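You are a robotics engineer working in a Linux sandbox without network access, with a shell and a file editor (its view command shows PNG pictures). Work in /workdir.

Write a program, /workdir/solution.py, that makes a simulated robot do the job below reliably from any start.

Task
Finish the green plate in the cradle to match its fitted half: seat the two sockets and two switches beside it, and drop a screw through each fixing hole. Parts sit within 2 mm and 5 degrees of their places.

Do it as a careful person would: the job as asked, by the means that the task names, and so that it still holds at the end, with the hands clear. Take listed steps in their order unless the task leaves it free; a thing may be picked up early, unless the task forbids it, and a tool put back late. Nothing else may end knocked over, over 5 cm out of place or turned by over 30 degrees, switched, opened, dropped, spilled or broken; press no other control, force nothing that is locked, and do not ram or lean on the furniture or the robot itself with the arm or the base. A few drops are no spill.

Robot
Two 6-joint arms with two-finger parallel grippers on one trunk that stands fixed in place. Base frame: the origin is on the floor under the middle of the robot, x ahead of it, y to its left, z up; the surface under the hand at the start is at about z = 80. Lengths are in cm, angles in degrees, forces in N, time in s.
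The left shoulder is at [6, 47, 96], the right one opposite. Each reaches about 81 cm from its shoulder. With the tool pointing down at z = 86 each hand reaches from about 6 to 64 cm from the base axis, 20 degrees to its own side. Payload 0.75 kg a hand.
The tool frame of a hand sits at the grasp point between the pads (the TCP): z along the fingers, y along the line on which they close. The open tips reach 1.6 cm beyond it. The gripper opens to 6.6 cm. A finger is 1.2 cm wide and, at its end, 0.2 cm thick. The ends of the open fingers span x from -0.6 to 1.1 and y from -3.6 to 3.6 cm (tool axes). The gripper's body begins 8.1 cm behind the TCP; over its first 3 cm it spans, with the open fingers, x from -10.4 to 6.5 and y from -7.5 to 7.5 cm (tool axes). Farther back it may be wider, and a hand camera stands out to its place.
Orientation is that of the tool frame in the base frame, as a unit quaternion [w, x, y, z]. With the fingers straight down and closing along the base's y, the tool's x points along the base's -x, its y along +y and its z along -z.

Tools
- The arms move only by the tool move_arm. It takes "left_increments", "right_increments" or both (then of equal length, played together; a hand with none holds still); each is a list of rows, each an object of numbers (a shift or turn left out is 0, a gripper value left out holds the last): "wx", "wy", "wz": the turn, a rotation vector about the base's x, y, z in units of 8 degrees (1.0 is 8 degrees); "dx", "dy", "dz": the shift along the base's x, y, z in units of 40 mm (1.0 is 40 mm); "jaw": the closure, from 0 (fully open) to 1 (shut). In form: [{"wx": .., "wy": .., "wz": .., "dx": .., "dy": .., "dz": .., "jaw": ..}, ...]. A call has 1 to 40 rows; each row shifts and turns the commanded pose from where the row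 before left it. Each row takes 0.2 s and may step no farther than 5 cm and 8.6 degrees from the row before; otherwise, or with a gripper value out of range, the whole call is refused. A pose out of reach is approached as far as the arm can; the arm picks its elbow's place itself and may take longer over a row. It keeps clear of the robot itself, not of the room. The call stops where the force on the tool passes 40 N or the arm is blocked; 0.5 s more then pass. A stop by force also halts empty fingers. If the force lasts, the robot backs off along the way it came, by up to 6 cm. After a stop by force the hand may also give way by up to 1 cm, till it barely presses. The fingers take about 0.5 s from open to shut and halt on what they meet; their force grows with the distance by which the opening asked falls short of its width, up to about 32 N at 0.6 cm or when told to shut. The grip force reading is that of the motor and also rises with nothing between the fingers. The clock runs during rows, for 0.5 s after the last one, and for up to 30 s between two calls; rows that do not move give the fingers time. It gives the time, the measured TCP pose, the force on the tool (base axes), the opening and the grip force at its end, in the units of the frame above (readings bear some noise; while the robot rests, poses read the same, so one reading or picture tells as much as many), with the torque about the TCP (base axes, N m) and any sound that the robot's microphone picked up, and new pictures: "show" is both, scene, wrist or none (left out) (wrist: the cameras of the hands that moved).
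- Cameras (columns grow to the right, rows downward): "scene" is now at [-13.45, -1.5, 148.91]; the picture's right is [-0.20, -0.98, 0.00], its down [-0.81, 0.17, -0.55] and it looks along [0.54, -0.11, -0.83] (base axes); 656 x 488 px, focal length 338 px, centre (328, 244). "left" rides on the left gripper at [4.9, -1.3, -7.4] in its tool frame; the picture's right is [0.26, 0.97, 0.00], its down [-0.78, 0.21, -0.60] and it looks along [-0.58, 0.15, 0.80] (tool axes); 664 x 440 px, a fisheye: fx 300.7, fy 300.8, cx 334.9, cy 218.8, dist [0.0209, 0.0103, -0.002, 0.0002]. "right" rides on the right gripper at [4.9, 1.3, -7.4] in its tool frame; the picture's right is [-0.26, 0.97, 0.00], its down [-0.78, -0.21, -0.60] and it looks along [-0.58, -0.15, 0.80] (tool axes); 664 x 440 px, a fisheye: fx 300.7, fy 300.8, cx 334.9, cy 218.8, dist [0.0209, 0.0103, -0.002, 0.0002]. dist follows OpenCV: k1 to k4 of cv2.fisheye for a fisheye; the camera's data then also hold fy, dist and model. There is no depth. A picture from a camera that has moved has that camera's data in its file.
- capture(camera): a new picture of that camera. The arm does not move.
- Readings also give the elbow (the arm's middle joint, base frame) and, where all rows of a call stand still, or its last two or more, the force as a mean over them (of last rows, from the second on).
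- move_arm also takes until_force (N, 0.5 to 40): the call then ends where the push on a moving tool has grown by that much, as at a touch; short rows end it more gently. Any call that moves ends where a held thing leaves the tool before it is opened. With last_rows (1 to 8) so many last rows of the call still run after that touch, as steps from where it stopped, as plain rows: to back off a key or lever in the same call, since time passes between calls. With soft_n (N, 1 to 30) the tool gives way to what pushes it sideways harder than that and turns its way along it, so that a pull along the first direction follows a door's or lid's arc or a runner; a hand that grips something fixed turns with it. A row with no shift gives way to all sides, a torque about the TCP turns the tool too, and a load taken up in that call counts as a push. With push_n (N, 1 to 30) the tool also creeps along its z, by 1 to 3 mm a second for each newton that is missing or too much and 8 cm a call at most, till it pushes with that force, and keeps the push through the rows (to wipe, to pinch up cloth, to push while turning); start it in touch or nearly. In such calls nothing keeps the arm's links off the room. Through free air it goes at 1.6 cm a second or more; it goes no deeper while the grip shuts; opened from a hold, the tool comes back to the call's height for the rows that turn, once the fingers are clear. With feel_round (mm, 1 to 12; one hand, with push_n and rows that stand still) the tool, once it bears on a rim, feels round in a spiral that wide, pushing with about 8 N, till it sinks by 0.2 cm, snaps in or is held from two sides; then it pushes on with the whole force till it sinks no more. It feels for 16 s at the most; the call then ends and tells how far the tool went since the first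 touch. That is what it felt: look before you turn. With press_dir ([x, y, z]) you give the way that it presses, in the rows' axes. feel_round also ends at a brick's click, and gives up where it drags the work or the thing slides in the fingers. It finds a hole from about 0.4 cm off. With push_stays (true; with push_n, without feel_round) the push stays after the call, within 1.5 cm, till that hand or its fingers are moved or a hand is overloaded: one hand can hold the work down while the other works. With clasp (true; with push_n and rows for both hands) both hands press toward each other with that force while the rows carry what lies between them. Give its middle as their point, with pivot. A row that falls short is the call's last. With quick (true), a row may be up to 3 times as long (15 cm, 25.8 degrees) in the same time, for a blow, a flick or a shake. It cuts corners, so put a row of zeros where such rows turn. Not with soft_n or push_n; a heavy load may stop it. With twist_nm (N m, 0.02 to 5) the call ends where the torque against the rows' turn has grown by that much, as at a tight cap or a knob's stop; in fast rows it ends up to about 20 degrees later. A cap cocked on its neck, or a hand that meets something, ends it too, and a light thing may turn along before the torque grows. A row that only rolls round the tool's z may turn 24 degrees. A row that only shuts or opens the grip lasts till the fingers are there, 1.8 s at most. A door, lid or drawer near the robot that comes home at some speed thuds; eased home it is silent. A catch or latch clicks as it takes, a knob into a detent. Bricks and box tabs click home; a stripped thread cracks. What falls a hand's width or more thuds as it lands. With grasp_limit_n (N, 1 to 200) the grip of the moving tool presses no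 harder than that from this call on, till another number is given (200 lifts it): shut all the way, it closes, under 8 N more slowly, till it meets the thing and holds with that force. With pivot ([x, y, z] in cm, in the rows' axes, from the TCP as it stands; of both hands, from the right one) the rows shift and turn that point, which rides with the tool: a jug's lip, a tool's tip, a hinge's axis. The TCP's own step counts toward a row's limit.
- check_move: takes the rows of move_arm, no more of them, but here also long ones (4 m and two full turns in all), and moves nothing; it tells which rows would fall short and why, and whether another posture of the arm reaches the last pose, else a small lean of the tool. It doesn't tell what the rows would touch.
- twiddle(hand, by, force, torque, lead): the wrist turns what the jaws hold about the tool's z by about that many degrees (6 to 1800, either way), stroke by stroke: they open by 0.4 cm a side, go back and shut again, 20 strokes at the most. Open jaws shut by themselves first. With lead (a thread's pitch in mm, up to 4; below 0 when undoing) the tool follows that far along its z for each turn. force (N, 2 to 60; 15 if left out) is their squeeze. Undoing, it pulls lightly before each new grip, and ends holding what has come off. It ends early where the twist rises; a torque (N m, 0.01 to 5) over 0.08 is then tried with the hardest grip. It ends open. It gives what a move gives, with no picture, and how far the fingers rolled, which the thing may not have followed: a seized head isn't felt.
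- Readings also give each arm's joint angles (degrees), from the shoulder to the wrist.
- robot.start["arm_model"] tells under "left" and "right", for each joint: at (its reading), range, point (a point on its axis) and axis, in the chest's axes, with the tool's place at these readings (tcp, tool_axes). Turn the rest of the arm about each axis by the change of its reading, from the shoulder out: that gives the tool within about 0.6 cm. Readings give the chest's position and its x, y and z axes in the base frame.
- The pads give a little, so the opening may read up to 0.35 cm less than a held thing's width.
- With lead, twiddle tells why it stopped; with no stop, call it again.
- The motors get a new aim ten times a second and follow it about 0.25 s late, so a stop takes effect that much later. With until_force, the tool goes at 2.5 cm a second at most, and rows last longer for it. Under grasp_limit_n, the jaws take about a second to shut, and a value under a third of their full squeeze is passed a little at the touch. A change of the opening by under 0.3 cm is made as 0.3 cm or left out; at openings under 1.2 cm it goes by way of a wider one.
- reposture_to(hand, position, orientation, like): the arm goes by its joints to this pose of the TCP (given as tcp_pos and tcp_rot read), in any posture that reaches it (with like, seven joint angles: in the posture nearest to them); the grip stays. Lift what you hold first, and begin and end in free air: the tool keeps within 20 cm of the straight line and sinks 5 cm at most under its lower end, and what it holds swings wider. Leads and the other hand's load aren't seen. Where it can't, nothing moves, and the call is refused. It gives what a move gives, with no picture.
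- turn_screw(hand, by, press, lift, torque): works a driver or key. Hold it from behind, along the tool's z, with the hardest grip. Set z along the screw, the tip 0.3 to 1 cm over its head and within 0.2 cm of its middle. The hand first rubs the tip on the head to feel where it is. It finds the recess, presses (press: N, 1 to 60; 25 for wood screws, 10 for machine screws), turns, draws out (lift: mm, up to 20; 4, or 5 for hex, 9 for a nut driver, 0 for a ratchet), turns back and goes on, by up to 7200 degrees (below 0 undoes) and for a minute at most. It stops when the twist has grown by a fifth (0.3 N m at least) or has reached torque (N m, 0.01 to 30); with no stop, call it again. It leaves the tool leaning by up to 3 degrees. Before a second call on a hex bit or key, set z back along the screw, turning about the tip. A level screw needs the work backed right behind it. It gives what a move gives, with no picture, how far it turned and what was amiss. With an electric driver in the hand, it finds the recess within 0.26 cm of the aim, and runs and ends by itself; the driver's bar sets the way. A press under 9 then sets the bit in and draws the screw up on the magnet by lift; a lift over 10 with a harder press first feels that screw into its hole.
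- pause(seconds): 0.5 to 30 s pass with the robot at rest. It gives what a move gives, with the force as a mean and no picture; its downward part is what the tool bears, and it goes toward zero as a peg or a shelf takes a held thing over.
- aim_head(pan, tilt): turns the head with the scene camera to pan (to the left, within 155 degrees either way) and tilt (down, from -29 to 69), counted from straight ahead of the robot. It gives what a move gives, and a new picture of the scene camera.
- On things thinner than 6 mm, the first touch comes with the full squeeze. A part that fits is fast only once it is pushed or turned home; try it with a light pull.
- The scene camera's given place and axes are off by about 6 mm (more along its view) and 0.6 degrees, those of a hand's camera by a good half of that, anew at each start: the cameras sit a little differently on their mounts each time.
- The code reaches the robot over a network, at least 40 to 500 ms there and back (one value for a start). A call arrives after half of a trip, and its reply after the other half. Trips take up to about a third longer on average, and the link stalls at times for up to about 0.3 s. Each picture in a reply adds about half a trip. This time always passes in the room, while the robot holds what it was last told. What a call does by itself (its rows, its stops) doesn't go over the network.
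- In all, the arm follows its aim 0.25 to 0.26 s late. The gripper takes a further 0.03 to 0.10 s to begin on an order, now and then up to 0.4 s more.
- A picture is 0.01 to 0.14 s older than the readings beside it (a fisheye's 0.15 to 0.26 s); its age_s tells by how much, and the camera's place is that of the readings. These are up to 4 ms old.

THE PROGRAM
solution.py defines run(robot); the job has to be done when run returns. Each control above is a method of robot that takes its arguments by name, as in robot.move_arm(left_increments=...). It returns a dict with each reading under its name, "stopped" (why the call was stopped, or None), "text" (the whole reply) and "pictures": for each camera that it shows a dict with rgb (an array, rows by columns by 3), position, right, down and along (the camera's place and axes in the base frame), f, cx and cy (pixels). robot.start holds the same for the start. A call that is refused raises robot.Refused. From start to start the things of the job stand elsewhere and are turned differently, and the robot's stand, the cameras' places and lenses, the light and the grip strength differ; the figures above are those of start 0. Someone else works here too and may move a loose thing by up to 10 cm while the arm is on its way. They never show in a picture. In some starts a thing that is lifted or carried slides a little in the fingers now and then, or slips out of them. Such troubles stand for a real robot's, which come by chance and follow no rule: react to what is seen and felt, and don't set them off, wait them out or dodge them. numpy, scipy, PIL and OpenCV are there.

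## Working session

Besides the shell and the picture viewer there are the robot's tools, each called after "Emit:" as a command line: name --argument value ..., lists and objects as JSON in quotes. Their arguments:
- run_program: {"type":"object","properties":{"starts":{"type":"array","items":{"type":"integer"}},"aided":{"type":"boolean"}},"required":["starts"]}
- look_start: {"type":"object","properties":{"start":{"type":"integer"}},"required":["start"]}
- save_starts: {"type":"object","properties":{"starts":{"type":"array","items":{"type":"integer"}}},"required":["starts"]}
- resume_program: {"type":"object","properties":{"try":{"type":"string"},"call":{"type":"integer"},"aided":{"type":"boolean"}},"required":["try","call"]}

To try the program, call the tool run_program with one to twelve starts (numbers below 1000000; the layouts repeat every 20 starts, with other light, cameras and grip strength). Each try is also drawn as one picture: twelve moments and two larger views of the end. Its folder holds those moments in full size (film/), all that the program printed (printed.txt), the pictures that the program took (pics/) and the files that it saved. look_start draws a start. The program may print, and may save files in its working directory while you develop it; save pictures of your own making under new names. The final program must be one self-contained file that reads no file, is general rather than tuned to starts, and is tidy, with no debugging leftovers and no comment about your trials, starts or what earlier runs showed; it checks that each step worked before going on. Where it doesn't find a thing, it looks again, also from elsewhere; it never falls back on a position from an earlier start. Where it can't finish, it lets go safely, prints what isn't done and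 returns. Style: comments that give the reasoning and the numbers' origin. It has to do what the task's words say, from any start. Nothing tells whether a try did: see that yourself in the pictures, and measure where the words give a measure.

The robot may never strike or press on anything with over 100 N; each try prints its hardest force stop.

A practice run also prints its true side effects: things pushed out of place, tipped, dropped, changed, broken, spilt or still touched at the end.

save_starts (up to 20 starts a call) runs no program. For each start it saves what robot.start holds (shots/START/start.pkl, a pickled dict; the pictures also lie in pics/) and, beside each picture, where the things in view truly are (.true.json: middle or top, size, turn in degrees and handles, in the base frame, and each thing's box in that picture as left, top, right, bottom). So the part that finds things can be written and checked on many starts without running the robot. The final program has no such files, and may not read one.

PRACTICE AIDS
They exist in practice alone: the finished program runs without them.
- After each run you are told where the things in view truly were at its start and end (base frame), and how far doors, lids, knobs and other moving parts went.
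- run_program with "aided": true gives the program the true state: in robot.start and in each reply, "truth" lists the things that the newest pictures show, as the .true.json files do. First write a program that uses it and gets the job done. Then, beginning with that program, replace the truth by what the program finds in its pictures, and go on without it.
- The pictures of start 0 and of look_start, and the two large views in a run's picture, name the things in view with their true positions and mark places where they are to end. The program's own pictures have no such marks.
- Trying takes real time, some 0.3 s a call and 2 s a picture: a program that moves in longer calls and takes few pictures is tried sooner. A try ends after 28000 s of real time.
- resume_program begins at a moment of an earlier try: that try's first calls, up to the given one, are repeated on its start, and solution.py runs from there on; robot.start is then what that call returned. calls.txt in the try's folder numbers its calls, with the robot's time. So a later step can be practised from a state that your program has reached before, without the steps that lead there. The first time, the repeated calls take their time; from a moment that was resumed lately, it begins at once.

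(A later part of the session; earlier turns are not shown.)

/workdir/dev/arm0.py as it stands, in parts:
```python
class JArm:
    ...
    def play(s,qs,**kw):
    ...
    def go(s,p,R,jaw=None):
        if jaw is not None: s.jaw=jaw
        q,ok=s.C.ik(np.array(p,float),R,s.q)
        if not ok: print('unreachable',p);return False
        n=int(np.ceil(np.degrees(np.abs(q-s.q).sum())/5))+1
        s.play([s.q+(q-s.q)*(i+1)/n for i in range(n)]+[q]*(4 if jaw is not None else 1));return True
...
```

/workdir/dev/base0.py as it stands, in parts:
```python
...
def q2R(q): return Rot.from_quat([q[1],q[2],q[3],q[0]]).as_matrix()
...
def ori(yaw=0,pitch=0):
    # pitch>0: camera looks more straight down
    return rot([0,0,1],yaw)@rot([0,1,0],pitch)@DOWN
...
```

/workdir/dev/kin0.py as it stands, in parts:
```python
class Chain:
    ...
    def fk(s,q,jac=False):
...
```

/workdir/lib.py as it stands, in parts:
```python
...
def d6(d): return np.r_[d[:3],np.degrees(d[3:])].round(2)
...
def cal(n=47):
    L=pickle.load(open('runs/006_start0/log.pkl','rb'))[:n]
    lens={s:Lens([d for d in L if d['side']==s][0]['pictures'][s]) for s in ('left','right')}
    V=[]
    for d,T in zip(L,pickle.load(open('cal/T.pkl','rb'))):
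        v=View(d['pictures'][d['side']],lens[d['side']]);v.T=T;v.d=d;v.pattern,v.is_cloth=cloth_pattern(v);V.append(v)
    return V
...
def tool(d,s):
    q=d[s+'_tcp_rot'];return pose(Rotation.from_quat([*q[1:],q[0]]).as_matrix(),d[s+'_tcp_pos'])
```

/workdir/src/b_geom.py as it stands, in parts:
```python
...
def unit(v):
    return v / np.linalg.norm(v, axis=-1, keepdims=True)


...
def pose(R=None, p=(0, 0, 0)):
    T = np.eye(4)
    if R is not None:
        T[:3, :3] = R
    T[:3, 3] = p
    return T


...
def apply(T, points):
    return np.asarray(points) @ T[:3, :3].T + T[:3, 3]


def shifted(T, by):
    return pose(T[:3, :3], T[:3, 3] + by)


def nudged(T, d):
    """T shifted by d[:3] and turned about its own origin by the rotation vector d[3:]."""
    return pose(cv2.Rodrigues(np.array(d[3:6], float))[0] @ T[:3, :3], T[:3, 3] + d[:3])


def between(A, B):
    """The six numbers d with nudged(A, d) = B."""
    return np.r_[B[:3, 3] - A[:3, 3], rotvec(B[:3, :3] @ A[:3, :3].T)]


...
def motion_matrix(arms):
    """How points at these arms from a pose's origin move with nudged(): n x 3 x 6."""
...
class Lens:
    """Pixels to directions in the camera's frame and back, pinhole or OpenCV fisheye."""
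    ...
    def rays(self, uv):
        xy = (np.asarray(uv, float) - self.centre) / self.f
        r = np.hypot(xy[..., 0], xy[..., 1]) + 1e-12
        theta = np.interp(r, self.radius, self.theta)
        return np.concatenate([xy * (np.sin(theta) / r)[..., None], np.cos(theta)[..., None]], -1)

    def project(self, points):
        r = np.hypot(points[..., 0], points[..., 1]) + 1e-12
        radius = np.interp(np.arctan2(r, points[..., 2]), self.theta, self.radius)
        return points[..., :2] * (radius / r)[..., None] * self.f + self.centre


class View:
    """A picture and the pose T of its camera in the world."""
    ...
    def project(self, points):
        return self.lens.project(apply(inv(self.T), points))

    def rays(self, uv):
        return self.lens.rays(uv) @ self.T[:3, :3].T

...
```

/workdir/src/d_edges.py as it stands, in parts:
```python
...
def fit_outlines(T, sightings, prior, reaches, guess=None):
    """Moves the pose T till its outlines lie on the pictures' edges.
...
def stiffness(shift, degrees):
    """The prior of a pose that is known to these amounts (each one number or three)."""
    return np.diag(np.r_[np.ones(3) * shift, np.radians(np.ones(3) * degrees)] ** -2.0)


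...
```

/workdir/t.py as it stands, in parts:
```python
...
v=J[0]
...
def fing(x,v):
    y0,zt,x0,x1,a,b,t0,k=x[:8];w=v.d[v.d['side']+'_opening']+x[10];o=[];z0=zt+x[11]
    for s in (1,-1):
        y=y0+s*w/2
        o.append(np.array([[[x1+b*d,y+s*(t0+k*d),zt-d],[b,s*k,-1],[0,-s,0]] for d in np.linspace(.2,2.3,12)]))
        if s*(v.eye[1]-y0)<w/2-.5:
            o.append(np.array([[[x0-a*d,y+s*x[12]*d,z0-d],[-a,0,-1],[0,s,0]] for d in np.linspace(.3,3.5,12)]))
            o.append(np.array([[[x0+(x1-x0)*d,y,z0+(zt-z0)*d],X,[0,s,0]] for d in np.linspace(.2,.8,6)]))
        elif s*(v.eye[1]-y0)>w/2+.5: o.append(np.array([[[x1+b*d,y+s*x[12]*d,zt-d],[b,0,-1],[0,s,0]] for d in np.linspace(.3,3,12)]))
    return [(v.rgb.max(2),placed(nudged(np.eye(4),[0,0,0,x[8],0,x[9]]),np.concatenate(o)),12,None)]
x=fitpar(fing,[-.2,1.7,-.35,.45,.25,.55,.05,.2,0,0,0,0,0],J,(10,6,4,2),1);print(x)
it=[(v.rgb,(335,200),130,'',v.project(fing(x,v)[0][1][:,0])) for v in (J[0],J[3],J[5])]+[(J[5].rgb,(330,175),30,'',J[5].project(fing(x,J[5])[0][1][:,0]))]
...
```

View /workdir/m.png

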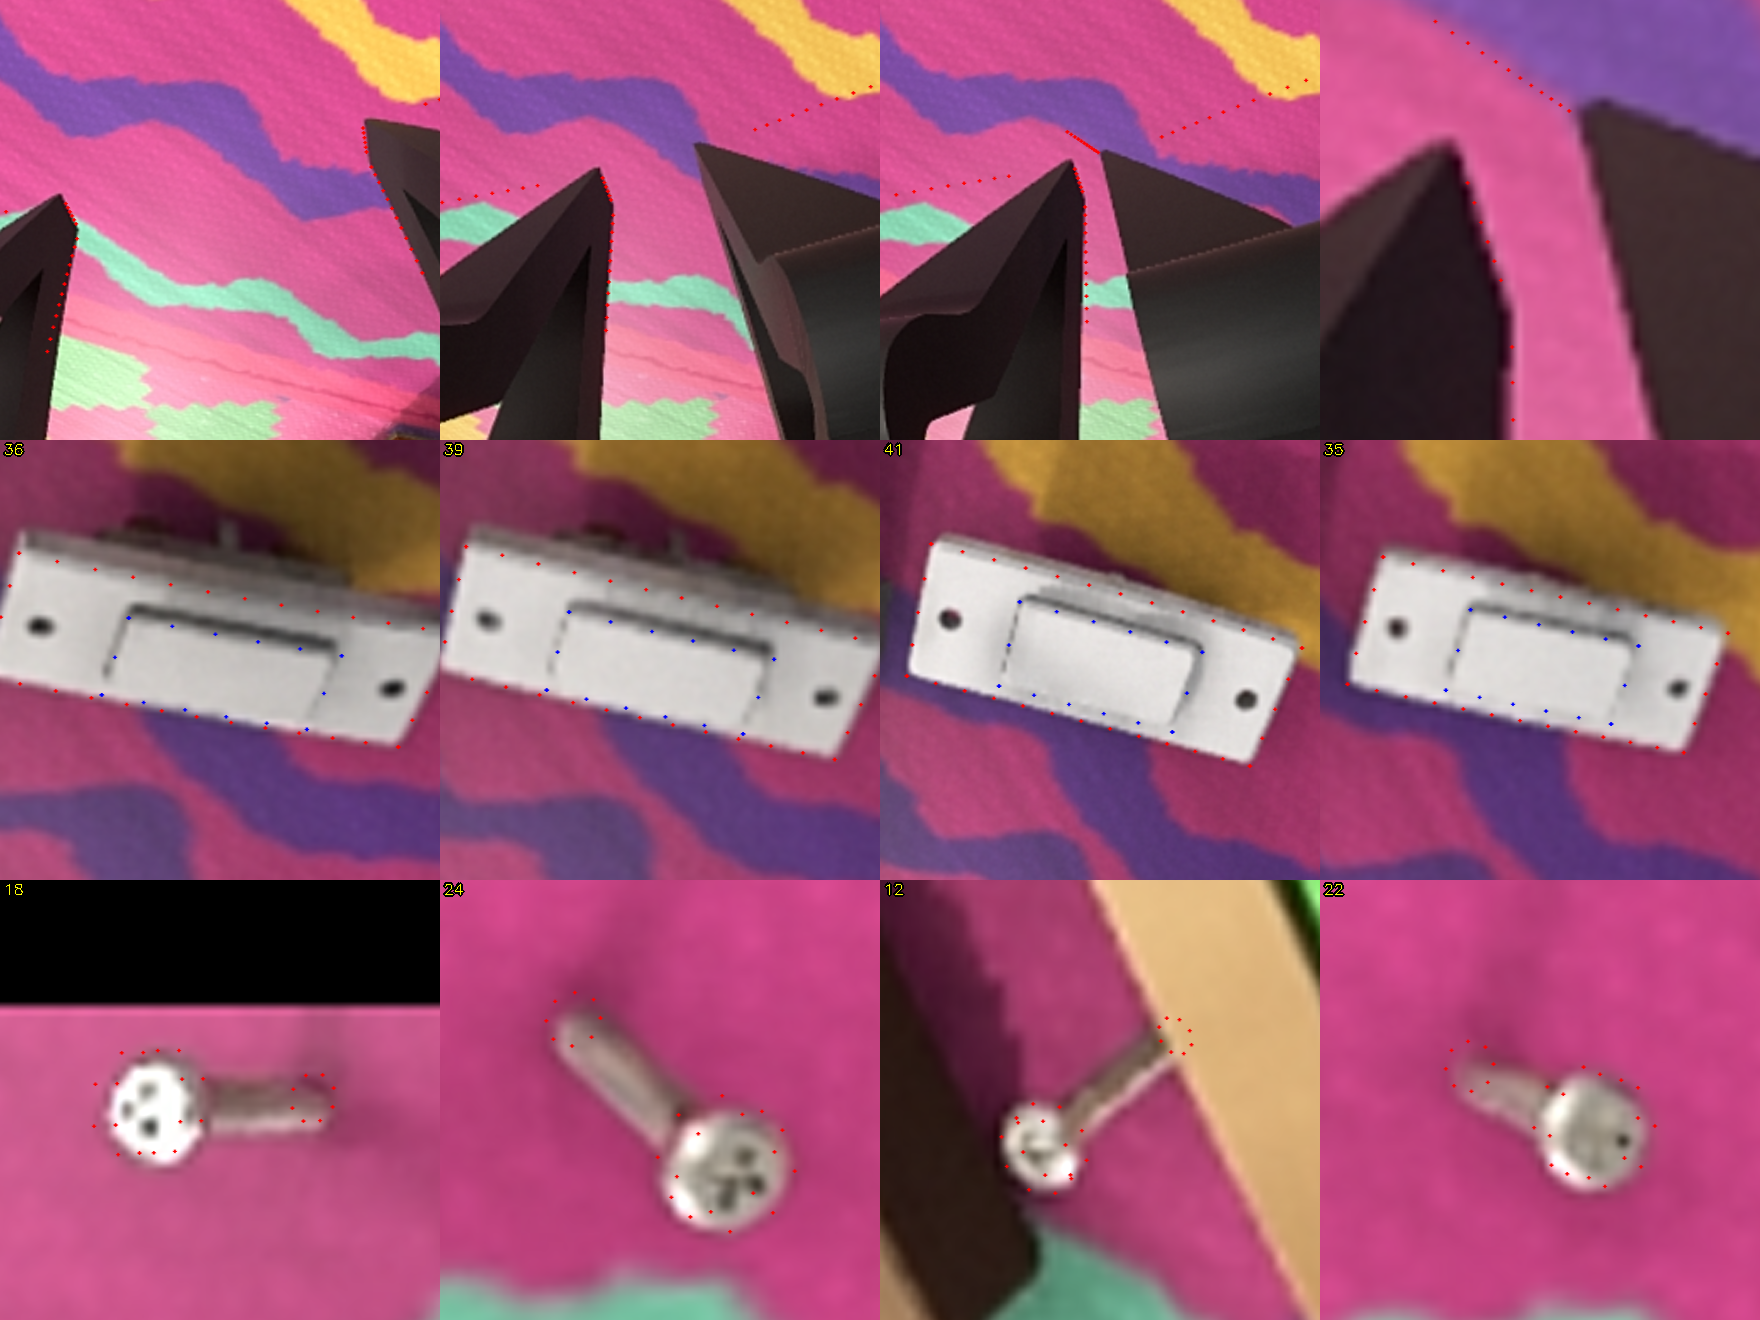

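```bash
cd /workdir; sed -i 's/(v.eye\[1\]-y0)/(v.eye[1]+.1)/g; s/\[-.2,1.7,-.35,.45,.25,.55,.05,.2,0,0,0,0,0\],J,(10,6,4,2),1/[-.2,1.98,-.57,.4,.2,.5,.08,.25,0,0,0,0,0],J,(6,4,2),1/' t.py
cat >> t.py <<'E'
F=x.copy();F[0]=0;F[8:10]=0
for side in ('right','left'):
    D=[]
    for s in range(20):
        st=pickle.load(open(f'shots/{s}/start.pkl','rb'));p=st['pictures'][side];v=View(p,Lens(p));v.d=dict(st,side=side);v.T=inv(tool(st,side))@v.read
        m=fing(F,v)[0]
        T,sh,n=fit_outlines(np.eye(4),lambda T:[(v,np.log(m[0]+20)*60,*m[1:])],stiffness(.5,.1),(24,16,8,4,2))
        D.append(np.r_[T[:3,3],v.eye,v.eye-T[:3,3],sh])
    D=np.array(D);print((D[:,-1]>.7).sum());D=D[D[:,-1]>.7];print(D.mean(0),D.std(0),sep='\n')
E
time python3 t.py
```

```text
[[-0.256 -0.776 -0.577  4.738]
 [ 0.967 -0.206 -0.152  1.181]
 [-0.    -0.597  0.802 -7.378]
 [ 0.     0.     0.     1.   ]]
[ 0.382 -3.5    1.985] [0.415 3.1   2.001]
[-0.533 -3.524  1.978] [-0.61   3.075  1.934]
[-1.691 -3.5   -3.508]Traceback (most recent call last):
  File "/workdir/t.py", line 21, in <module>
    x=fitpar(fing,[-.2,1.98,-.57,.4,.2,.5,.08,.25,0,0,0,0,0],J,(6,4,2),1);print(x)
  File "/workdir/lib.py", line 47, in fitpar
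    s=least_squares(res,x,loss='cauchy',f_scale=f,max_nfev=10);x=s.x
    return func(*args, **kwargs)
    result = trf(vector_fun.fun, vector_fun.jac, x0, f0, J0, lb, ub, ftol, xtol,
                 gtol, max_nfev, x_scale, loss_function, tr_solver,
                 tr_options.copy(), verbose, callback=callback_wrapped)
    return trf_no_bounds(
        fun, jac, x0, f0, J0, ftol, xtol, gtol, max_nfev, x_scale,
        loss_function, tr_solver, tr_options, verbose, callback=callback)
    f_new = fun(x_new)
    self._update_fun()
    ~~~~~~~~~~~~~~~~^^
    self.f = self.fun_wrapped(xp_copy(self.x))
             ~~~~~~~~~~~~~~~~^^^^^^^^^^^^^^^^^
    return np.atleast_1d(self.fun(x))
                         ~~~~~~~~^^^
    return self.f(x, *self.args, **self.kwargs)
           ~~~~~~^^^^^^^^^^^^^^^^^^^^^^^^^^^^^^
  File "/workdir/lib.py", line 46, in res
    return np.concatenate([((m[0]-v.project(o[:,0]))*m[1]).sum(1)[m[3]] for v,Ms in zip(views,M) for m,(im,o,c,fr) in zip(Ms,model(x,v))])
                             ~~~~^~~~~~~~~~~~~~~~~~
ValueError: operands could not be broadcast together with shapes (42,2) (60,2) 

real	0m1.676s
user	0m1.643s
sys	0m0.236s
```

```bash
cd /workdir; sed -i 's|<w/2-.5|<(w-x[10])/2-.5|; s|>w/2+.5|>(w-x[10])/2+.5|' t.py; python3 t.py 2>&1 | tail -8; python3 -c "
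from PIL import Image; i=Image.open('m.png'); print(i.size)"
```

```text
n 160 med 0.13794617926997238
[-0.249  1.992 -0.587  0.302  0.371  0.513  0.427  0.788  0.004  0.005 -0.014  0.021  0.107]
0
[nan nan nan nan nan nan nan nan nan nan]
[nan nan nan nan nan nan nan nan nan nan]
0
[nan nan nan nan nan nan nan nan nan nan]
[nan nan nan nan nan nan nan nan nan nan]
(1760, 440)
```

```bash
cd /workdir; cat > t2.py <<'E'
from lib import *
V=cal()
J=[V[i] for i in (26,27,28,29,30,31)]
Ms=[inv(tool(v.d,'right'))@v.read for v in V[:32]];M=nudged(Ms[0],np.mean([between(Ms[0],m) for m in Ms],0))
for v in J: v.T=M
for s in (-1,1):
    A=[];B=[]
    for v in J:
        w=v.d['right_opening'];tip=v.project(np.array([.35,-.23+s*w/2,2.0]));m=v.rgb.max(2)
        P=[]
        for du in range(8,60,3):
            u=int(tip[0]+s*du);col=m[100:300,u];k=np.argmax(col<100);P.append((u,100+k-1+(col[k-1]-(col[k-3]+col[k+2])/2)/(col[k-1]-col[k])))
        r=v.rays(P);n=np.linalg.svd(r)[2][2];n*=np.sign(n[0]);print(s,w,n,(r@n).std()*300,n@(v.eye-Y*(-.23+s*w/2)))
        A.append(n);B.append(n@(v.eye-Y*(-.23+s*w/2)))
    A=np.array(A);B=np.array(B)
    for z in (2,0): print(z,np.linalg.lstsq(A[:,:2],B-A[:,2]*z,rcond=None)[0])
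E
python3 t2.py
```

```text
-1 6.61 [ 0.922 -0.253  0.291] 0.22228375433758016 1.02653614397647
-1 4.99 [ 0.914 -0.271  0.302] 0.15632219259025354 1.0425592432653177
-1 3.31 [ 0.902 -0.301  0.31 ] 0.14824959425767967 1.0584411403585132
-1 2.0 [ 0.89  -0.324  0.32 ] 0.14293186576340214 1.0736152278189248
-1 1.3 [ 0.883 -0.339  0.325] 0.1616286722020322 1.0835824421551072
-1 0.61 [ 0.874 -0.356  0.33 ] 0.1905430429237398 1.0957605977459415
2 [ 0.445 -0.122]
0 [ 0.83  -1.037]
1 6.61 [0.876 0.361 0.321] 0.3962959633505308 1.096934962344484
1 4.99 [0.854 0.395 0.339] 0.17003929338644158 1.1170005973900974
1 3.31 [0.823 0.44  0.36 ] 0.25788544840946404 1.136314061446004
1 2.0 [0.786 0.49  0.375] 0.1856884604212405 1.1591094338709398
1 1.3 [0.761 0.524 0.383] 0.19402917726483815 1.1737253371737562
1 0.61 [0.732 0.556 0.394] 0.12185340323466812 1.179604939050637
2 [0.487 0.06 ]
0 [0.828 1.035]
```

```bash
cd /workdir; sed -i 's/\[-.2,1.98,-.57,.4,.2,.5,.08,.25,0,0,0,0,0\]/[-.23,2,-.58,.45,.3,.18,.09,.475,0,0,0,0,.06]/' t.py; python3 t.py 2>&1 | tail -8
```

```text
n 311 med 0.14410905434014715
[-0.256  1.998 -0.579  0.408  0.359  0.198  0.206  0.448  0.002 -0.001 -0.018  0.005  0.102]
20
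[ 0.36  -0.097 -0.438  4.733  1.185 -7.371  4.373  1.282 -6.932  0.912]
[0.294 0.196 0.393 0.023 0.015 0.022 0.289 0.196 0.387 0.06 ]
20
[ 0.372 -0.076 -0.594  4.806 -1.296 -7.477  4.434 -1.22  -6.883  0.873]
[0.279 0.183 0.387 0.009 0.011 0.015 0.279 0.187 0.385 0.078]
```

View /workdir/m.png

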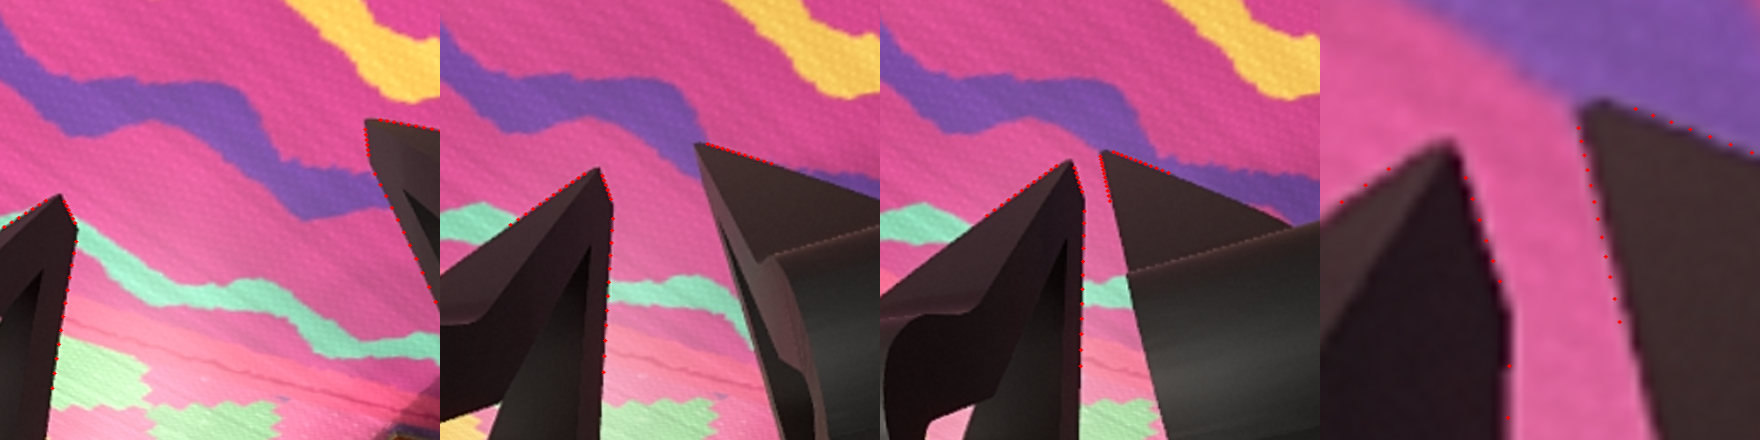

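```bash
cd /workdir; cat dev/base0.py dev/kin0.py dev/arm0.py - > solution.py <<'E'
def run(robot):
    R=JArm(robot,'right');L=JArm(robot,'left')
    L.go([30,40,105],ori());R.go([38,-24,92],ori(0,0))
    q0=R.q.copy();rng=np.random.default_rng(0);out=[]
    def rec(tag):
        r=dict(R.last);r.pop('pictures',None);r.pop('truth',None);out.append((tag,R.q.copy(),r))
    sg=np.array([1,1,1,1,1,1.])
    prof={'step':[-2,-2,-2,0],'ramp':[-2,-2,-1.6,-1.2,-.8,-.4,0],'slow':[-1.5,-1.5]+list(np.linspace(-1.2,0,9)),'ease':[-2,-2,-1,-.5,-.2,-.05,0],
      'dither':[a*(-1)**(k//2) for k,a in enumerate(np.repeat(np.linspace(1.2,0,9),2))],'short':[-1,-1,0]}
    for name,pr in prof.items():
        for i in range(16):
            q=q0+np.radians(rng.uniform(-.4,.4,6))
            R.play([q+np.radians(a)*sg for a in pr]);rec(name)
            if i%4==0: R.play([q]*3);rec(name+'_wait')
    pickle.dump(out,open('steps.pkl','wb'))
E
```

```text
(no output)
```

Emit:
run_program --starts '[0,1]' --aided true

```text
start 0: the program ran to its end; ended at 263 s after 122 calls; force stops 0; side effects: none; picture: runs/007_start0/film.png
truly, at the start (base frame, cm): six amp socket middle [53.3, -0.4, 81.0], turned 172.0 degrees; fixing screw middle [23.8, -28.4, 80.9], turned 98.0 degrees; fixing screw middle [22.2, -32.7, 80.9], turned -166.0 degrees; piano switch middle [37.0, 12.4, 81.2], turned -2.0 degrees; fixing screw middle [27.6, -41.4, 80.9], turned -108.0 degrees; fixing screw middle [30.4, -47.7, 80.9], turned -25.0 degrees; piano switch middle [51.3, 19.0, 81.2], turned -112.0 degrees; fixing screw middle [36.3, -32.3, 81.7], turned -90.0 degrees; fixing screw middle [36.2, -28.8, 80.9], turned -12.0 degrees; six amp socket middle [27.0, 9.4, 81.0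], turned -108.0 degrees; fixing screw middle [36.3, -37.9, 81.7], turned -90.0 degrees; half-fitted plate middle [37.8, -10.0, 82.4], turned -90.0 degrees; cover plate middle [56.8, -28.4, 80.1], turned 164.0 degrees
truly, at the end (base frame, cm): six amp socket middle [53.3, -0.4, 81.0], turned 172.0 degrees; fixing screw middle [23.8, -28.4, 80.9], turned 98.0 degrees; fixing screw middle [22.2, -32.7, 80.9], turned -166.0 degrees; piano switch middle [37.0, 12.4, 81.2], turned -2.0 degrees; fixing screw middle [27.6, -41.4, 80.9], turned -108.0 degrees; fixing screw middle [30.4, -47.7, 80.9], turned -25.0 degrees; piano switch middle [51.3, 19.0, 81.2], turned -112.0 degrees; fixing screw middle [36.3, -32.3, 81.7], turned -90.0 degrees; fixing screw middle [36.2, -28.8, 80.9], turned -12.0 degrees; six amp socket middle [27.0, 9.4, 81.0], turned -108.0 degrees; fixing screw middle [36.3, -37.9, 81.7], turned -90.0 degrees; fixing screw middle [36.3, -40.7, 81.7], turned -90.0 degrees; half-fitted plate middle [37.8, -10.0, 82.4], turned -90.0 degrees; cover plate middle [56.8, -28.4, 80.1], turned 164.0 degrees; cover plate middle [73.5, -33.2, 84.7], turned -127.0 degrees; narrow varnished back box middle [73.5, -33.2, 82.3], turned -127.0 degrees

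start 1: the program ran to its end; ended at 266 s after 122 calls; force stops 0; side effects: none; picture: runs/007_start1/film.png
truly, at the start (base frame, cm): six amp socket middle [55.8, 3.3, 81.0], turned -116.0 degrees; fixing screw middle [31.6, -38.4, 80.8], turned 172.0 degrees; fixing screw middle [29.1, -42.0, 80.9], turned 72.0 degrees; piano switch middle [24.7, 18.3, 81.2], turned -94.0 degrees; fixing screw middle [23.7, -46.0, 80.9], turned 114.0 degrees; fixing screw middle [29.2, -36.5, 80.9], turned -85.0 degrees; piano switch middle [39.8, 10.5, 81.2], turned 72.0 degrees; fixing screw middle [36.3, -37.3, 81.7], turned -90.0 degrees; fixing screw middle [36.3, -40.1, 81.7], turned -90.0 degrees; six amp socket middle [27.3, 8.7, 81.0], turned 172.0 degrees; fixing screw middle [36.3, -42.9, 81.7], turned -90.0 degrees; fixing screw middle [39.8, -44.6, 80.2], turned 105.0 degrees; half-fitted plate middle [37.8, -15.0, 82.4], turned -90.0 degrees
truly, at the end (base frame, cm): six amp socket middle [55.8, 3.3, 81.0], turned -116.0 degrees; fixing screw middle [31.6, -38.4, 80.8], turned 172.0 degrees; fixing screw middle [29.1, -42.0, 80.9], turned 72.0 degrees; piano switch middle [24.7, 18.3, 81.2], turned -94.0 degrees; fixing screw middle [23.7, -46.0, 80.9], turned 114.0 degrees; fixing screw middle [29.2, -36.5, 80.9], turned -85.0 degrees; piano switch middle [39.8, 10.5, 81.2], turned 72.0 degrees; fixing screw middle [36.3, -37.3, 81.7], turned -90.0 degrees; fixing screw middle [36.3, -40.1, 81.7], turned -90.0 degrees; six amp socket middle [27.3, 8.7, 81.0], turned 172.0 degrees; fixing screw middle [36.3, -42.9, 81.7], turned -90.0 degrees; fixing screw middle [39.8, -44.6, 80.2], turned 105.0 degrees; half-fitted plate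 middle [37.8, -15.0, 82.4], turned -90.0 degrees; cover plate middle [56.8, -33.4, 80.1], turned 164.0 degrees; cover plate middle [73.5, -38.2, 84.7], turned -127.0 degrees; narrow varnished back box middle [73.5, -38.2, 82.3], turned -127.0 degrees
```

```bash
cd /workdir; cat > dev/j0.py <<'E'
import glob
def joints(C,r,side='right'):
    qm=np.radians(np.array(r[side+'_joint angles'])[[0,1,3,4,5,6]]);p,R,J=C.fk(qm,True)
    e=np.r_[(r[side+'_tcp_pos']-p)/0.01,cv2.Rodrigues(q2R(r[side+'_tcp_rot'])@R.T)[0].ravel()/6e-4,np.zeros(6)]
    A=np.vstack([J[:3]/0.01,J[3:]/6e-4,np.eye(6)/5e-4])
    return qm+np.linalg.lstsq(A,e,rcond=None)[0],J
E
cat dev/base0.py dev/kin0.py dev/j0.py - > t.py <<'E'
np.set_printoptions(precision=2,linewidth=250)
for s,d in enumerate(sorted(glob.glob('runs/*'))[-2:]):
    st=pickle.load(open(f'shots/{s}/start.pkl','rb'));C=Chain(st,'right')
    o=pickle.load(open(d+'/steps.pkl','rb'))
    E=np.array([np.degrees(q-joints(C,r)[0]) for t,q,r in o]);P=np.array([r['right_tcp_pos']-C.fk(q)[0] for t,q,r in o]);tags=np.array([t for t,q,r in o])
    for n in dict.fromkeys(tags):
        k=np.flatnonzero(tags==n)
        if 'wait' in n: print('   creep mm',np.abs(P[k]-P[k-1]).max(0)*10)
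        else: print(n,'lag',E[k].mean(0),'sd',E[k].std(0),'mm',P[k].std(0)*10)
E
python3 t.py
```

```text
step lag [ 0.61  1.18 -0.01 -0.35 -0.05  0.84] sd [0.16 0.13 0.31 0.1  0.33 0.19] mm [0.85 0.93 1.46]
   creep mm [1.2 0.7 0.8]
ramp lag [ 0.66  1.19 -0.07 -0.45 -0.1   0.68] sd [0.07 0.11 0.18 0.07 0.15 0.18] mm [0.45 0.49 0.41]
   creep mm [0.8 0.3 0.2]
slow lag [ 0.58  1.14 -0.12 -0.46 -0.12  0.6 ] sd [0.06 0.09 0.12 0.07 0.13 0.15] mm [0.48 0.32 0.54]
   creep mm [0.3 0.4 0.3]
ease lag [ 0.58  1.05 -0.01 -0.5  -0.18  0.63] sd [0.08 0.08 0.14 0.1  0.11 0.13] mm [0.76 0.49 0.56]
   creep mm [0.2 0.1 0.1]
dither lag [ 0.24  0.5  -0.57 -0.56 -0.12  0.28] sd [0.15 0.18 0.15 0.13 0.13 0.18] mm [0.65 1.1  0.98]
   creep mm [0.1 0.  0. ]
short lag [ 0.57  0.87 -0.15 -0.5   0.11  0.68] sd [0.15 0.13 0.2  0.1  0.24 0.18] mm [0.74 0.84 1.6 ]
   creep mm [1.1 0.6 0.4]
step lag [ 0.4   1.47 -0.35 -0.4  -0.05  0.83] sd [0.17 0.34 0.52 0.11 0.31 0.27] mm [1.73 1.3  1.44]
   creep mm [0.9 0.5 0.5]
ramp lag [ 0.62  1.32 -0.27 -0.47 -0.11  0.87] sd [0.17 0.16 0.21 0.08 0.16 0.18] mm [0.61 1.14 0.7 ]
   creep mm [0.5 0.1 0.2]
slow lag [ 0.72  1.21 -0.24 -0.57 -0.16  0.99] sd [0.1  0.14 0.12 0.1  0.13 0.1 ] mm [0.6  0.49 0.96]
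   creep mm [0.4 0.4 0.4]
ease lag [ 0.75  1.2  -0.25 -0.68 -0.14  1.02] sd [0.08 0.11 0.14 0.11 0.18 0.14] mm [0.65 0.47 0.67]
   creep mm [0.2 0.  0. ]
dither lag [ 0.39  0.64 -0.67 -0.79  0.02  0.81] sd [0.15 0.22 0.23 0.06 0.16 0.13] mm [1.03 1.14 1.32]
   creep mm [0.9 0.4 0. ]
short lag [ 0.55  1.1  -0.14 -0.68 -0.09  0.95] sd [0.13 0.26 0.35 0.1  0.19 0.21] mm [1.04 1.28 1.41]
   creep mm [0.8 0.3 1.5]
```

```bash
cd /workdir; cat dev/base0.py dev/kin0.py dev/arm0.py - > solution.py <<'E'
def run(robot):
    R=JArm(robot,'right');L=JArm(robot,'left')
    print(robot.check_move(right_increments=[{'dx':0.1}]))
    print(robot.check_move(right_increments=[{'dx':20}]))
    L.go([30,40,105],ori());R.go([38,-24,92],ori(0,0))
    print(robot.check_move(right_increments=[{'dx':20}])['text'])
    def show(t,r): print(t,r['time_s'],r['right_tcp_pos'],r['right_joint angles'])
    # do tiny steps add up, within one call and over many calls?
    for key,big in (('wz',.3),('dx',.3)):
        for v in (.001,.004,.012):
            show('pre',robot.move_arm(right_increments=[{key:big/6}]*6))
            n=int(.24/v)
            for i in range(n//20): r=robot.move_arm(right_increments=[{key:v}]*20)
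            show(f'{key} {v} rows',r)
            if v>.002:
                for i in range(n): r=robot.move_arm(right_increments=[{key:v}])
                show(f'{key} {v} calls',r)
E
```

```text
(no output)
```

Emit:
run_program --starts '[0]' --aided true

```text
start 0: the program ran to its end; ended at 303 s after 203 calls; force stops 0; side effects: none; picture: runs/008_start0/film.png
truly, at the start (base frame, cm): six amp socket middle [53.3, -0.4, 81.0], turned 172.0 degrees; fixing screw middle [23.8, -28.4, 80.9], turned 98.0 degrees; fixing screw middle [22.2, -32.7, 80.9], turned -166.0 degrees; piano switch middle [37.0, 12.4, 81.2], turned -2.0 degrees; fixing screw middle [27.6, -41.4, 80.9], turned -108.0 degrees; fixing screw middle [30.4, -47.7, 80.9], turned -25.0 degrees; piano switch middle [51.3, 19.0, 81.2], turned -112.0 degrees; fixing screw middle [36.3, -32.3, 81.7], turned -90.0 degrees; fixing screw middle [36.2, -28.8, 80.9], turned -12.0 degrees; six amp socket middle [27.0, 9.4, 81.0], turned -108.0 degrees; fixing screw middle [36.3, -37.9, 81.7], turned -90.0 degrees; half-fitted plate middle [37.8, -10.0, 82.4], turned -90.0 degrees; cover plate middle [56.8, -28.4, 80.1], turned 164.0 degrees
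truly, at the end (base frame, cm): six amp socket middle [53.3, -0.4, 81.0], turned 172.0 degrees; fixing screw middle [23.8, -28.4, 80.9], turned 98.0 degrees; piano switch middle [37.0, 12.4, 81.2], turned -2.0 degrees; piano switch middle [51.3, 19.0, 81.2], turned -112.0 degrees; fixing screw middle [36.3, -32.3, 81.7], turned -90.0 degrees; fixing screw middle [36.2, -28.8, 80.9], turned -12.0 degrees; six amp socket middle [27.0, 9.4, 81.0], turned -108.0 degrees; fixing screw middle [36.3, -37.9, 81.7], turned -90.0 degrees; fixing screw middle [36.3, -40.7, 81.7], turned -90.0 degrees; cover plate middle [56.8, -28.4, 80.1], turned 164.0 degrees; half-fitted plate middle [37.8, -10.0, 82.4], turned -90.0 degrees; cover plate middle [73.5, -33.2, 84.7], turned -127.0 degrees; narrow varnished back box middle [73.5, -33.2, 82.3], turned -127.0 degrees; fan regulator knob middle [79.5, -4.7, 86.4], turned to 0.0 degrees (shut 0.0, open 240.0); fan regulator board middle [79.5, -4.7, 82.7], turned -143.0 degrees; upturned back box middle [75.1, 2.4, 82.3], turned -143.0 degrees
truly, parts that move: fan regulator knob turns from 0 (shut) to 240 (open) degrees: 0 at the start, 0 to 0 on the way, 0 at the end
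 -47.7, 80.9], 'size': [0.6, 0.6, 1.8], 'yaw': -25.0, 'tilt': 0, 'foot_top_z': [80.0, 81.8]}, {'name': 'piano switch', 'centre': [51.3, 19.0, 81.2], 'size': [2.2, 5.6, 2.4], 'yaw': -112.0, 'tilt': 0, 'foot_top_z': [80.0, 82.4]}, {'name': 'fixing screw', 'centre': [36.3, -32.3, 81.7], 'size': [0.6, 0.6, 1.8], 'yaw': -90.0, 'tilt': 0, 'foot_top_z': [80.8, 82.6]}, {'name': 'fixing screw', 'centre': [36.2, -28.8, 80.9], 'size': [0.6, 0.6, 1.8], 'yaw': -12.0, 'tilt': 0, 'foot_top_z': [80.0, 81.8]}, {'name': 'six amp socket', 'centre': [27.0, 9.4, 81.0], 'size': [4.5, 5.6, 2.1], 'yaw': -108.0, 'tilt': 0, 'foot_top_z': [80.0, 82.1]}, {'name': 'fixing screw', 'centre': [36.3, -37.9, 81.7], 'size': [0.6, 0.6, 1.8], 'yaw': -90.0, 'tilt': 0, 'foot_top_z': [80.8, 82.6]}, {'name': 'half-fitted plate', 'centre': [37.8, -10.0, 82.4], 'size': [30.3, 7.8, 2.4], 'yaw': -90.0, 'tilt': 0, 'foot_top_z': [81.3, 83.6]}, {'name': 'cover plate', 'centre': [56.8, -28.4, 80.1], 'size': [16.4, 7.8, 0.3], 'yaw': 164.0, 'tilt': 0, 'foot_top_z': [80.0, 80.3]}], 'pictures': {}}
right hand would fall short: row 1 (row 1: the arm is stretched; short by 58.2 cm and 0.0 degrees; no clear posture reaches the last pose from here)
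pre 14.8 [37.68, -23.9, 91.87] [35.8, 11.9, 0.0, 102.3, 0.6, 66.4, 33.3]
wz 0.001 rows 70.2 [37.61, -24.07, 91.93] [35.6, 11.7, 0.0, 102.5, 0.6, 66.5, 30.9]
pre 72.0 [37.63, -23.98, 91.94] [35.6, 11.7, 0.0, 102.5, 0.9, 66.4, 28.0]
wz 0.004 rows 85.8 [37.69, -23.99, 91.95] [35.6, 11.7, 0.0, 102.5, 0.7, 66.3, 26.7]
wz 0.004 calls 135.2 [37.67, -24.12, 91.94] [35.6, 11.7, 0.0, 102.5, 0.6, 66.5, 25.0]
pre 137.0 [37.59, -24.08, 91.96] [35.6, 11.7, 0.0, 102.5, 0.8, 66.6, 22.5]
wz 0.012 rows 141.6 [37.57, -24.11, 91.96] [35.6, 11.7, 0.0, 102.5, 0.8, 66.7, 20.1]
wz 0.012 calls 158.2 [37.58, -24.05, 91.95] [35.6, 11.6, 0.0, 102.4, 1.0, 66.6, 18.4]
pre 160.0 [38.71, -24.0, 92.39] [34.7, 12.6, 0.0, 100.2, 1.0, 67.3, 17.4]
dx 0.001 rows 215.4 [38.72, -24.01, 92.39] [34.6, 12.6, 0.0, 100.2, 1.0, 67.3, 17.4]
pre 217.2 [39.89, -24.02, 92.34] [33.7, 14.3, 0.0, 97.8, 1.0, 68.1, 16.5]
dx 0.004 rows 231.1 [41.07, -24.07, 92.26] [32.8, 16.0, 0.0, 95.4, 1.0, 68.7, 15.1]
dx 0.004 calls 280.5 [42.29, -23.97, 92.27] [32.0, 17.9, 0.0, 92.5, 0.9, 69.7, 14.3]
pre 282.3 [43.45, -23.99, 92.3] [31.1, 19.6, 0.0, 89.8, 0.9, 70.7, 13.5]
dx 0.012 rows 286.9 [44.5, -23.99, 92.3] [30.5, 21.3, 0.0, 87.2, 0.9, 71.7, 12.8]
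dx 0.012 calls 303.2 [45.57, -24.0, 92.23] [29.8, 23.1, 0.0, 84.5, 0.9, 72.6, 12.1]
```

```bash
cd /workdir; cat > src/g_chain.py <<'E'


# ---------------------------------------------------------------- the arms

class Chain:
    """An arm's kinematics, from the joints to the hand frame: the tool's axes, with the
    origin midway between the ends of the fingertips."""
    USED = [0, 1, 3, 4, 5, 6]                     # the model's third joint is a blank
    TIPS = pose(None, (0.27, 0, 1.55))            # the hand frame in the tool frame

    def __init__(self, start, side):
        model = start["arm_model"][side]
        chest = pose(np.array(start["chest axes"]).T, start["chest position"])
        self.rest = np.radians(np.array(model["at"])[self.USED])
        self.low, self.high = np.radians(np.array(model["range"])[self.USED]).T
        self.points = apply(chest, np.array(model["point"])[self.USED])
        self.axes = unit(np.array(model["axis"])[self.USED] @ chest[:3, :3].T)
        axes = Rotation.from_matrix(np.array(model["tool_axes"]).T).as_matrix()
        self.hand = chest @ pose(axes, model["tcp"]) @ self.TIPS
        self.shoulder = self.points[1]

    def links(self, q):
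        """The hand's pose, and a point and the direction of each joint's axis."""
        T, points, axes = np.eye(4), [], []
        for point, axis, change in zip(self.points, self.axes, q - self.rest):
            points.append(T[:3, :3] @ point + T[:3, 3])
            axes.append(T[:3, :3] @ axis)
            R = cv2.Rodrigues(axis * change)[0]
            T = T @ pose(R, point - R @ point)
        return T @ self.hand, np.array(points), np.array(axes)

    def forward(self, q):
        return self.links(q)[0]

    def jacobian(self, q):
        T, points, axes = self.links(q)
        return T, np.vstack([np.cross(axes, T[:3, 3] - points).T, axes.T])

    def inverse(self, goal, q):
        """The joints near q that give this hand pose, or None."""
        weight = np.array([1, 1, 1, 20, 20, 20.0])
        for _ in range(40):
            T, J = self.jacobian(q)
            error, J = between(T, goal) * weight, J * weight[:, None]
            if np.abs(error).max() < 1e-3:
                return q
            step = np.linalg.solve(J.T @ J + 0.2 * np.eye(6), J.T @ error)
            q = np.clip(q + step * min(1, 0.4 / np.abs(step).max()), self.low, self.high)
        return None
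E
cat > t.py <<'E'
from lib import *
V=cal();st=pickle.load(open('shots/0/start.pkl','rb'));C=Chain(st,'right')
V=V[:28]
Ms=[inv(tool(v.d,'right')@C.TIPS)@v.read for v in V];M=nudged(Ms[0],np.mean([between(Ms[0],m) for m in Ms],0))
M=shifted(M,-np.array([-.085-.27,-.256,2-1.55]))
def joints(d):
    q=np.radians(np.array(d['right_joint angles'])[C.USED]);T,J=C.jacobian(q)
    w=np.array([100]*3+[1700]*3);e=between(T,tool(d,'right')@C.TIPS)*w
    return q+np.linalg.lstsq(np.vstack([J*w[:,None],np.eye(6)*2000]),np.r_[e,np.zeros(6)],rcond=None)[0]
Q=[joints(v.d) for v in V];E=np.array([between(C.forward(q),v.T@inv(M)) for q,v in zip(Q,V)])
print(d6(E.mean(0)),d6(E.std(0)))
def feats(i,kind):
    q=Q[i];T,J=C.jacobian(q);_,P,A=C.links(q);R=T[:3,:3]
    F=[J*.05,motion_matrix((T[:3,3]-C.shoulder)[None])[0].tolist()+np.eye(6)[3:].tolist(),np.kron(np.eye(2),R)*[.05,.05,.05,.01,.01,.01]]
    F[1]=np.array(F[1])*[1,1,.3,.003,.003,.02]
    wrist=P[4];g=np.zeros(6)
    for m,c,k in ((1,(P[1]+P[2])/2,2),(1,(P[2]+wrist)/2,3),(1,(wrist+T[:3,3])/2,6)): g[:k]+=m*(np.cross(c-P[:k],-Z)*A[:k]).sum(1)
    if 'g' in kind: F.append(J*g*.001)
    if 's' in kind: F+=[J*np.sin(q)*.005,J*np.cos(q)*.005]
    if 'b' in kind: F.append(J*np.sign(q-(Q[i-1] if i else C.rest))*.003)
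    if 'p' in kind: F.append(J*np.tanh(g/.5)*.003)
    return np.hstack(F)
w=np.array([1/.02]*3+[1/.002]*3)
for kind in ('','g','gs','gb','gp','gbp','gsbp'):
    F=np.array([feats(i,kind) for i in range(27)]);A=(F*w[:,None]).reshape(27*6,-1);b=(E[:27]*w).ravel()
    loo=[]
    for i in range(27):
        k=np.arange(27*6)//6!=i;x=np.linalg.solve(A[k].T@A[k]+np.eye(A.shape[1]),A[k].T@b[k]);loo.append(E[i]-F[i]@x)
    print(kind,np.std(loo,0)[:3],d6(np.std(loo,0))[3:],np.degrees(x[:6]*.05).round(1),x[18:].round(2))
E
python3 t.py
```

```text
[ 0.02 -0.15 -0.09 -0.91  0.33  2.97] [0.06 0.07 0.08 0.4  0.39 0.2 ]
 [0.017 0.019 0.016] [0.06 0.05 0.09] [ 0.3  0.3 -0.  -0.9  0.7 -2.1] []
g [0.019 0.015 0.015] [0.05 0.03 0.09] [ 0.3  0.4  0.1 -0.9  0.8 -2.1] [ 0.    0.   -0.07 -0.68 -0.14 -0.  ]
gs [0.017 0.015 0.015] [0.05 0.04 0.09] [ 0.2  0.7  0.1 -0.9  0.7 -2.2] [ 0.   -0.03 -0.1  -0.71 -0.04  0.    0.13  0.1   0.29  0.01  0.23  0.05  0.22 -0.94  0.04 -0.03 -0.01  0.4 ]
gb [0.02  0.014 0.017] [0.05 0.03 0.09] [ 0.3  0.4  0.1 -0.9  0.8 -2.1] [ 0.    0.   -0.07 -0.76 -0.12 -0.   -0.01  0.   -0.01 -0.08  0.02 -0.23]
gp [0.02  0.016 0.016] [0.05 0.03 0.09] [ 0.3  0.4  0.1 -0.9  0.8 -2.1] [ 0.    0.   -0.07 -0.51 -0.32 -0.    0.    0.01  0.   -0.11  0.22 -0.02]
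gbp [0.021 0.015 0.017] [0.05 0.03 0.09] [ 0.3  0.3  0.1 -0.9  0.8 -2.1] [ 0.    0.   -0.07 -0.55 -0.33 -0.   -0.02 -0.   -0.02 -0.08  0.03 -0.23  0.    0.01  0.   -0.12  0.27 -0.01]
gsbp [0.019 0.014 0.016] [0.05 0.03 0.08] [ 0.2  0.7  0.1 -0.9  0.7 -2.2] [ 0.   -0.02 -0.1  -0.56 -0.18  0.    0.21  0.13  0.26  0.18  0.46  0.11  0.36 -0.86  0.02 -0.08 -0.05  0.42 -0.02 -0.   -0.01 -0.09  0.03 -0.24  0.    0.01  0.   -0.07  0.31  0.  ]
```

```bash
cd /workdir; cat > src/h_arm.py <<'E'


class Trouble(Exception):
    """A step did not work; the caller looks again and retries, or gives up."""


class Arm:
    """One arm: where its hand truly is, and how to get it somewhere in spite of friction."""
    # How far each joint trails its command while it slides slowly, from slow ramps both ways.
    FRICTION = np.radians([0.33, 0.62, 0.43, 0.1, 0.05, 0.3])
    WIDE = 6.6

    def __init__(self, robot, side):
        self.robot, self.side = robot, side
        self.chain = Chain(robot.start, side)
        self.command = self.chain.rest.copy()
        self.bias = np.zeros(6)              # command less reading, with no friction at work
        self.jaw = 0.0
        self.take(robot.start)
        picture = robot.start["pictures"][side]
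        self.lens = Lens(picture)
        self.mount = inv(self.chain.forward(self.q)) @ View(picture, self.lens).read
        self.sightings = []                  # joints and true camera pose of located pictures
        self.errors = np.zeros(self.error_terms(self.q).shape[1])
        self.rest_error = np.zeros(6)

    def take(self, reply):
        """Notes a reply. The joints read to 0.1 degree only; the TCP's reading refines them."""
        q = np.radians(np.array(reply[self.side + "_joint angles"])[Chain.USED])
        w, *xyz = reply[self.side + "_tcp_rot"]
        hand = pose(Rotation.from_quat([*xyz, w]).as_matrix(), reply[self.side + "_tcp_pos"]) @ Chain.TIPS
        T, J = self.chain.jacobian(q)
        weight = np.array([150, 150, 150, 1700, 1700, 1700.0])
        A = np.vstack([J * weight[:, None], 2000 * np.eye(6)])
        self.q = q + np.linalg.lstsq(A, np.r_[between(T, hand) * weight, np.zeros(6)], rcond=None)[0]
        self.opening = reply[self.side + "_opening"]

    # ------------------------------------------------------------ true pose

    def error_terms(self, q):
        """How the hand's true pose departs from its reading, per usual amount of each
        cause: joint zeros and scales, sag, the place of the base, the hand's own set."""
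        T, points, axes = self.chain.links(q)
        J = self.chain.jacobian(q)[1]
        base = np.vstack([motion_matrix((T[:3, 3] - self.chain.shoulder)[None])[0], np.eye(6)[3:]])
        load = np.zeros(6)
        for a, b, borne in ((points[1], points[2], 2), (points[2], points[4], 3), (points[4], T[:3, 3], 6)):
            load[:borne] += (np.cross((a + b) / 2 - points[:borne], -Z) * axes[:borne]).sum(1)
        return np.hstack([J * 0.05, J * np.sin(q) * 0.005, J * np.cos(q) * 0.005, J * load * 0.001,
                          base * [1, 1, 0.3, 0.003, 0.003, 0.02],
                          np.kron(np.eye(2), T[:3, :3]) * [0.1, 0.1, 0.1, 0.01, 0.01, 0.01]])

    def learn(self):
        """Fits those causes to all located pictures (good to 0.2 mm and 0.1 degree). What is
        left in the newest is kept too, so that hand and target agree with that picture."""
        weight = np.array([50, 50, 50, 500, 500, 500.0])
        A = np.concatenate([terms * weight[:, None] for _, terms, _ in self.sightings])
        b = np.concatenate([between(read, camera @ inv(self.mount)) * weight
                            for read, _, camera in self.sightings])
        trust = np.ones(len(b))
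        for _ in range(3):
            self.errors = np.linalg.solve(A.T * trust @ A + np.eye(A.shape[1]), A.T * trust @ b)
            trust = 1 / (1 + ((b - A @ self.errors) / 3) ** 2)
        self.rest_error = (b - A @ self.errors)[-6:] / weight

    def note(self, q, camera):
        self.sightings.append((self.chain.forward(q), self.error_terms(q), camera))

    def error(self, q):
        return self.error_terms(q) @ self.errors + self.rest_error

    def hand_at(self, q):
        return nudged(self.chain.forward(q), self.error(q))

    @property
    def hand(self):
        return self.hand_at(self.q)

    def solve(self, goal, q=None):
        """The joints at which the hand truly has this pose, or None."""
        q = self.q if q is None else q
        for _ in range(2):
            if q is not None:
                q = self.chain.inverse(nudged(goal, -self.error(q)), q)
        return q

    # ------------------------------------------------------------ moving

    def send(self, commands, jaws=None, **options):
        """Plays joint commands as rows. The robot keeps its aim to 0.01 cm, so the rows are
        differences of rounded places; else the roundings would add up."""
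        rows, last = [], self.chain.forward(self.command)
        for k, command in enumerate(commands):
            self.jaw = self.jaw if jaws is None else float(jaws[k])
            T = self.chain.forward(command)
            shift, spin = T[:3, 3].round(2) - last[:3, 3].round(2), np.degrees(between(last, T)[3:])
            parts = int(max(np.linalg.norm(shift) / 4.9, np.linalg.norm(spin) / 8.4)) + 1
            values = np.r_[shift / 4, spin / 8] / parts
            rows += [dict(zip(("dx", "dy", "dz", "wx", "wy", "wz"), values.tolist()), jaw=self.jaw)] * parts
            last = T
        for k in range(0, len(rows), 40):
            reply = self.robot.move_arm(**{self.side + "_increments": rows[k:k + 40]}, **options)
            self.take(reply)
            if reply["stopped"]:
                self.command = self.q.copy()
                raise Trouble(f"the {self.side} arm was stopped: {reply['stopped']}")
        self.command = commands[-1].copy()

    def follow(self, path, trust=1.0):
        """Takes the joints along a path. Each is commanded ahead by its friction while it
        moves and left free of strain while it rests, so that it does not creep."""
        commands, way, run, last = [], np.zeros(6), np.zeros(6), self.q
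        for q in path:
            way = np.sign(q - last) * (np.abs(q - last) > 1e-5)
            run = np.where(way * run > 0, run, 0) + q - last
            commands.append(q + self.bias + way * self.FRICTION)
            last = q
        self.send(commands + [commands[-1]] * 2 + [last + self.bias])
        slid = np.abs(run) > np.radians(0.7)
        self.bias = self.bias + trust * slid * np.clip(last - self.q, -0.02, 0.02)
E
cat > mk.py <<'E'
# builds solution.py from src/ plus an optional dev tail
import glob,sys
s=''.join(open(f).read() for f in sorted(glob.glob('src/*.py')))
for f in sys.argv[1:]: s+='\n\n'+open(f).read()
open('solution.py','w').write(s)
compile(s,'s','exec')
E
cat > dev/t_fine.py <<'E'
import pickle
def run(robot):
    R=Arm(robot,'right');L=Arm(robot,'left');D=np.diag([-1.,1,-1]);out=[]
    def go(a,p):
        q=a.solve(pose(D,p));n=int(np.degrees(np.abs(q-a.q).max())/3)+4
        a.follow([q+(a.q-q)*(1-(k+1)/n)**2 for k in range(n)])
    go(L,[30,40,105]);rng=np.random.default_rng(0);E=np.eye(6)
    def do(tag,path,trust):
        q0=R.q.copy();R.follow(path,trust);out.append((tag,q0,path[-1],R.q.copy(),R.bias.copy()))
    for p in ([38,-14,88],[36,-42,88]):
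        go(R,np.add(p,[0,0,4]));go(R,p);base=R.q.copy()
        for i in range(12):
            g=R.q.copy();g[3:5]=base[3:5]+np.radians(rng.uniform(-.3,.3,2))
            do('wrist',[g-np.radians(a)*(E[3]+E[4]) for a in [1.2]+list(np.linspace(1.1,0,8))],.4)
            g=R.q.copy();do('j2',[g+np.radians(a)*E[1] for a in np.linspace(.1,.8,6)],.4)
            g=R.q.copy();do('j2up',[g+(base-g)*a*E[1] for a in np.linspace(.2,1,5)],.4)
            g=R.q.copy();do('j46',[g+np.radians(a)*(E[2]-E[4]*1.3) for a in np.linspace(.15,1,6)],.4)
            g=R.q.copy();do('j46up',[g+(base-g)*a*(E[2]+E[4]) for a in np.linspace(.2,1,5)],.4)
    pickle.dump(out,open('steps.pkl','wb'))
E
python3 mk.py dev/t_fine.py
```

```text
(no output)
```

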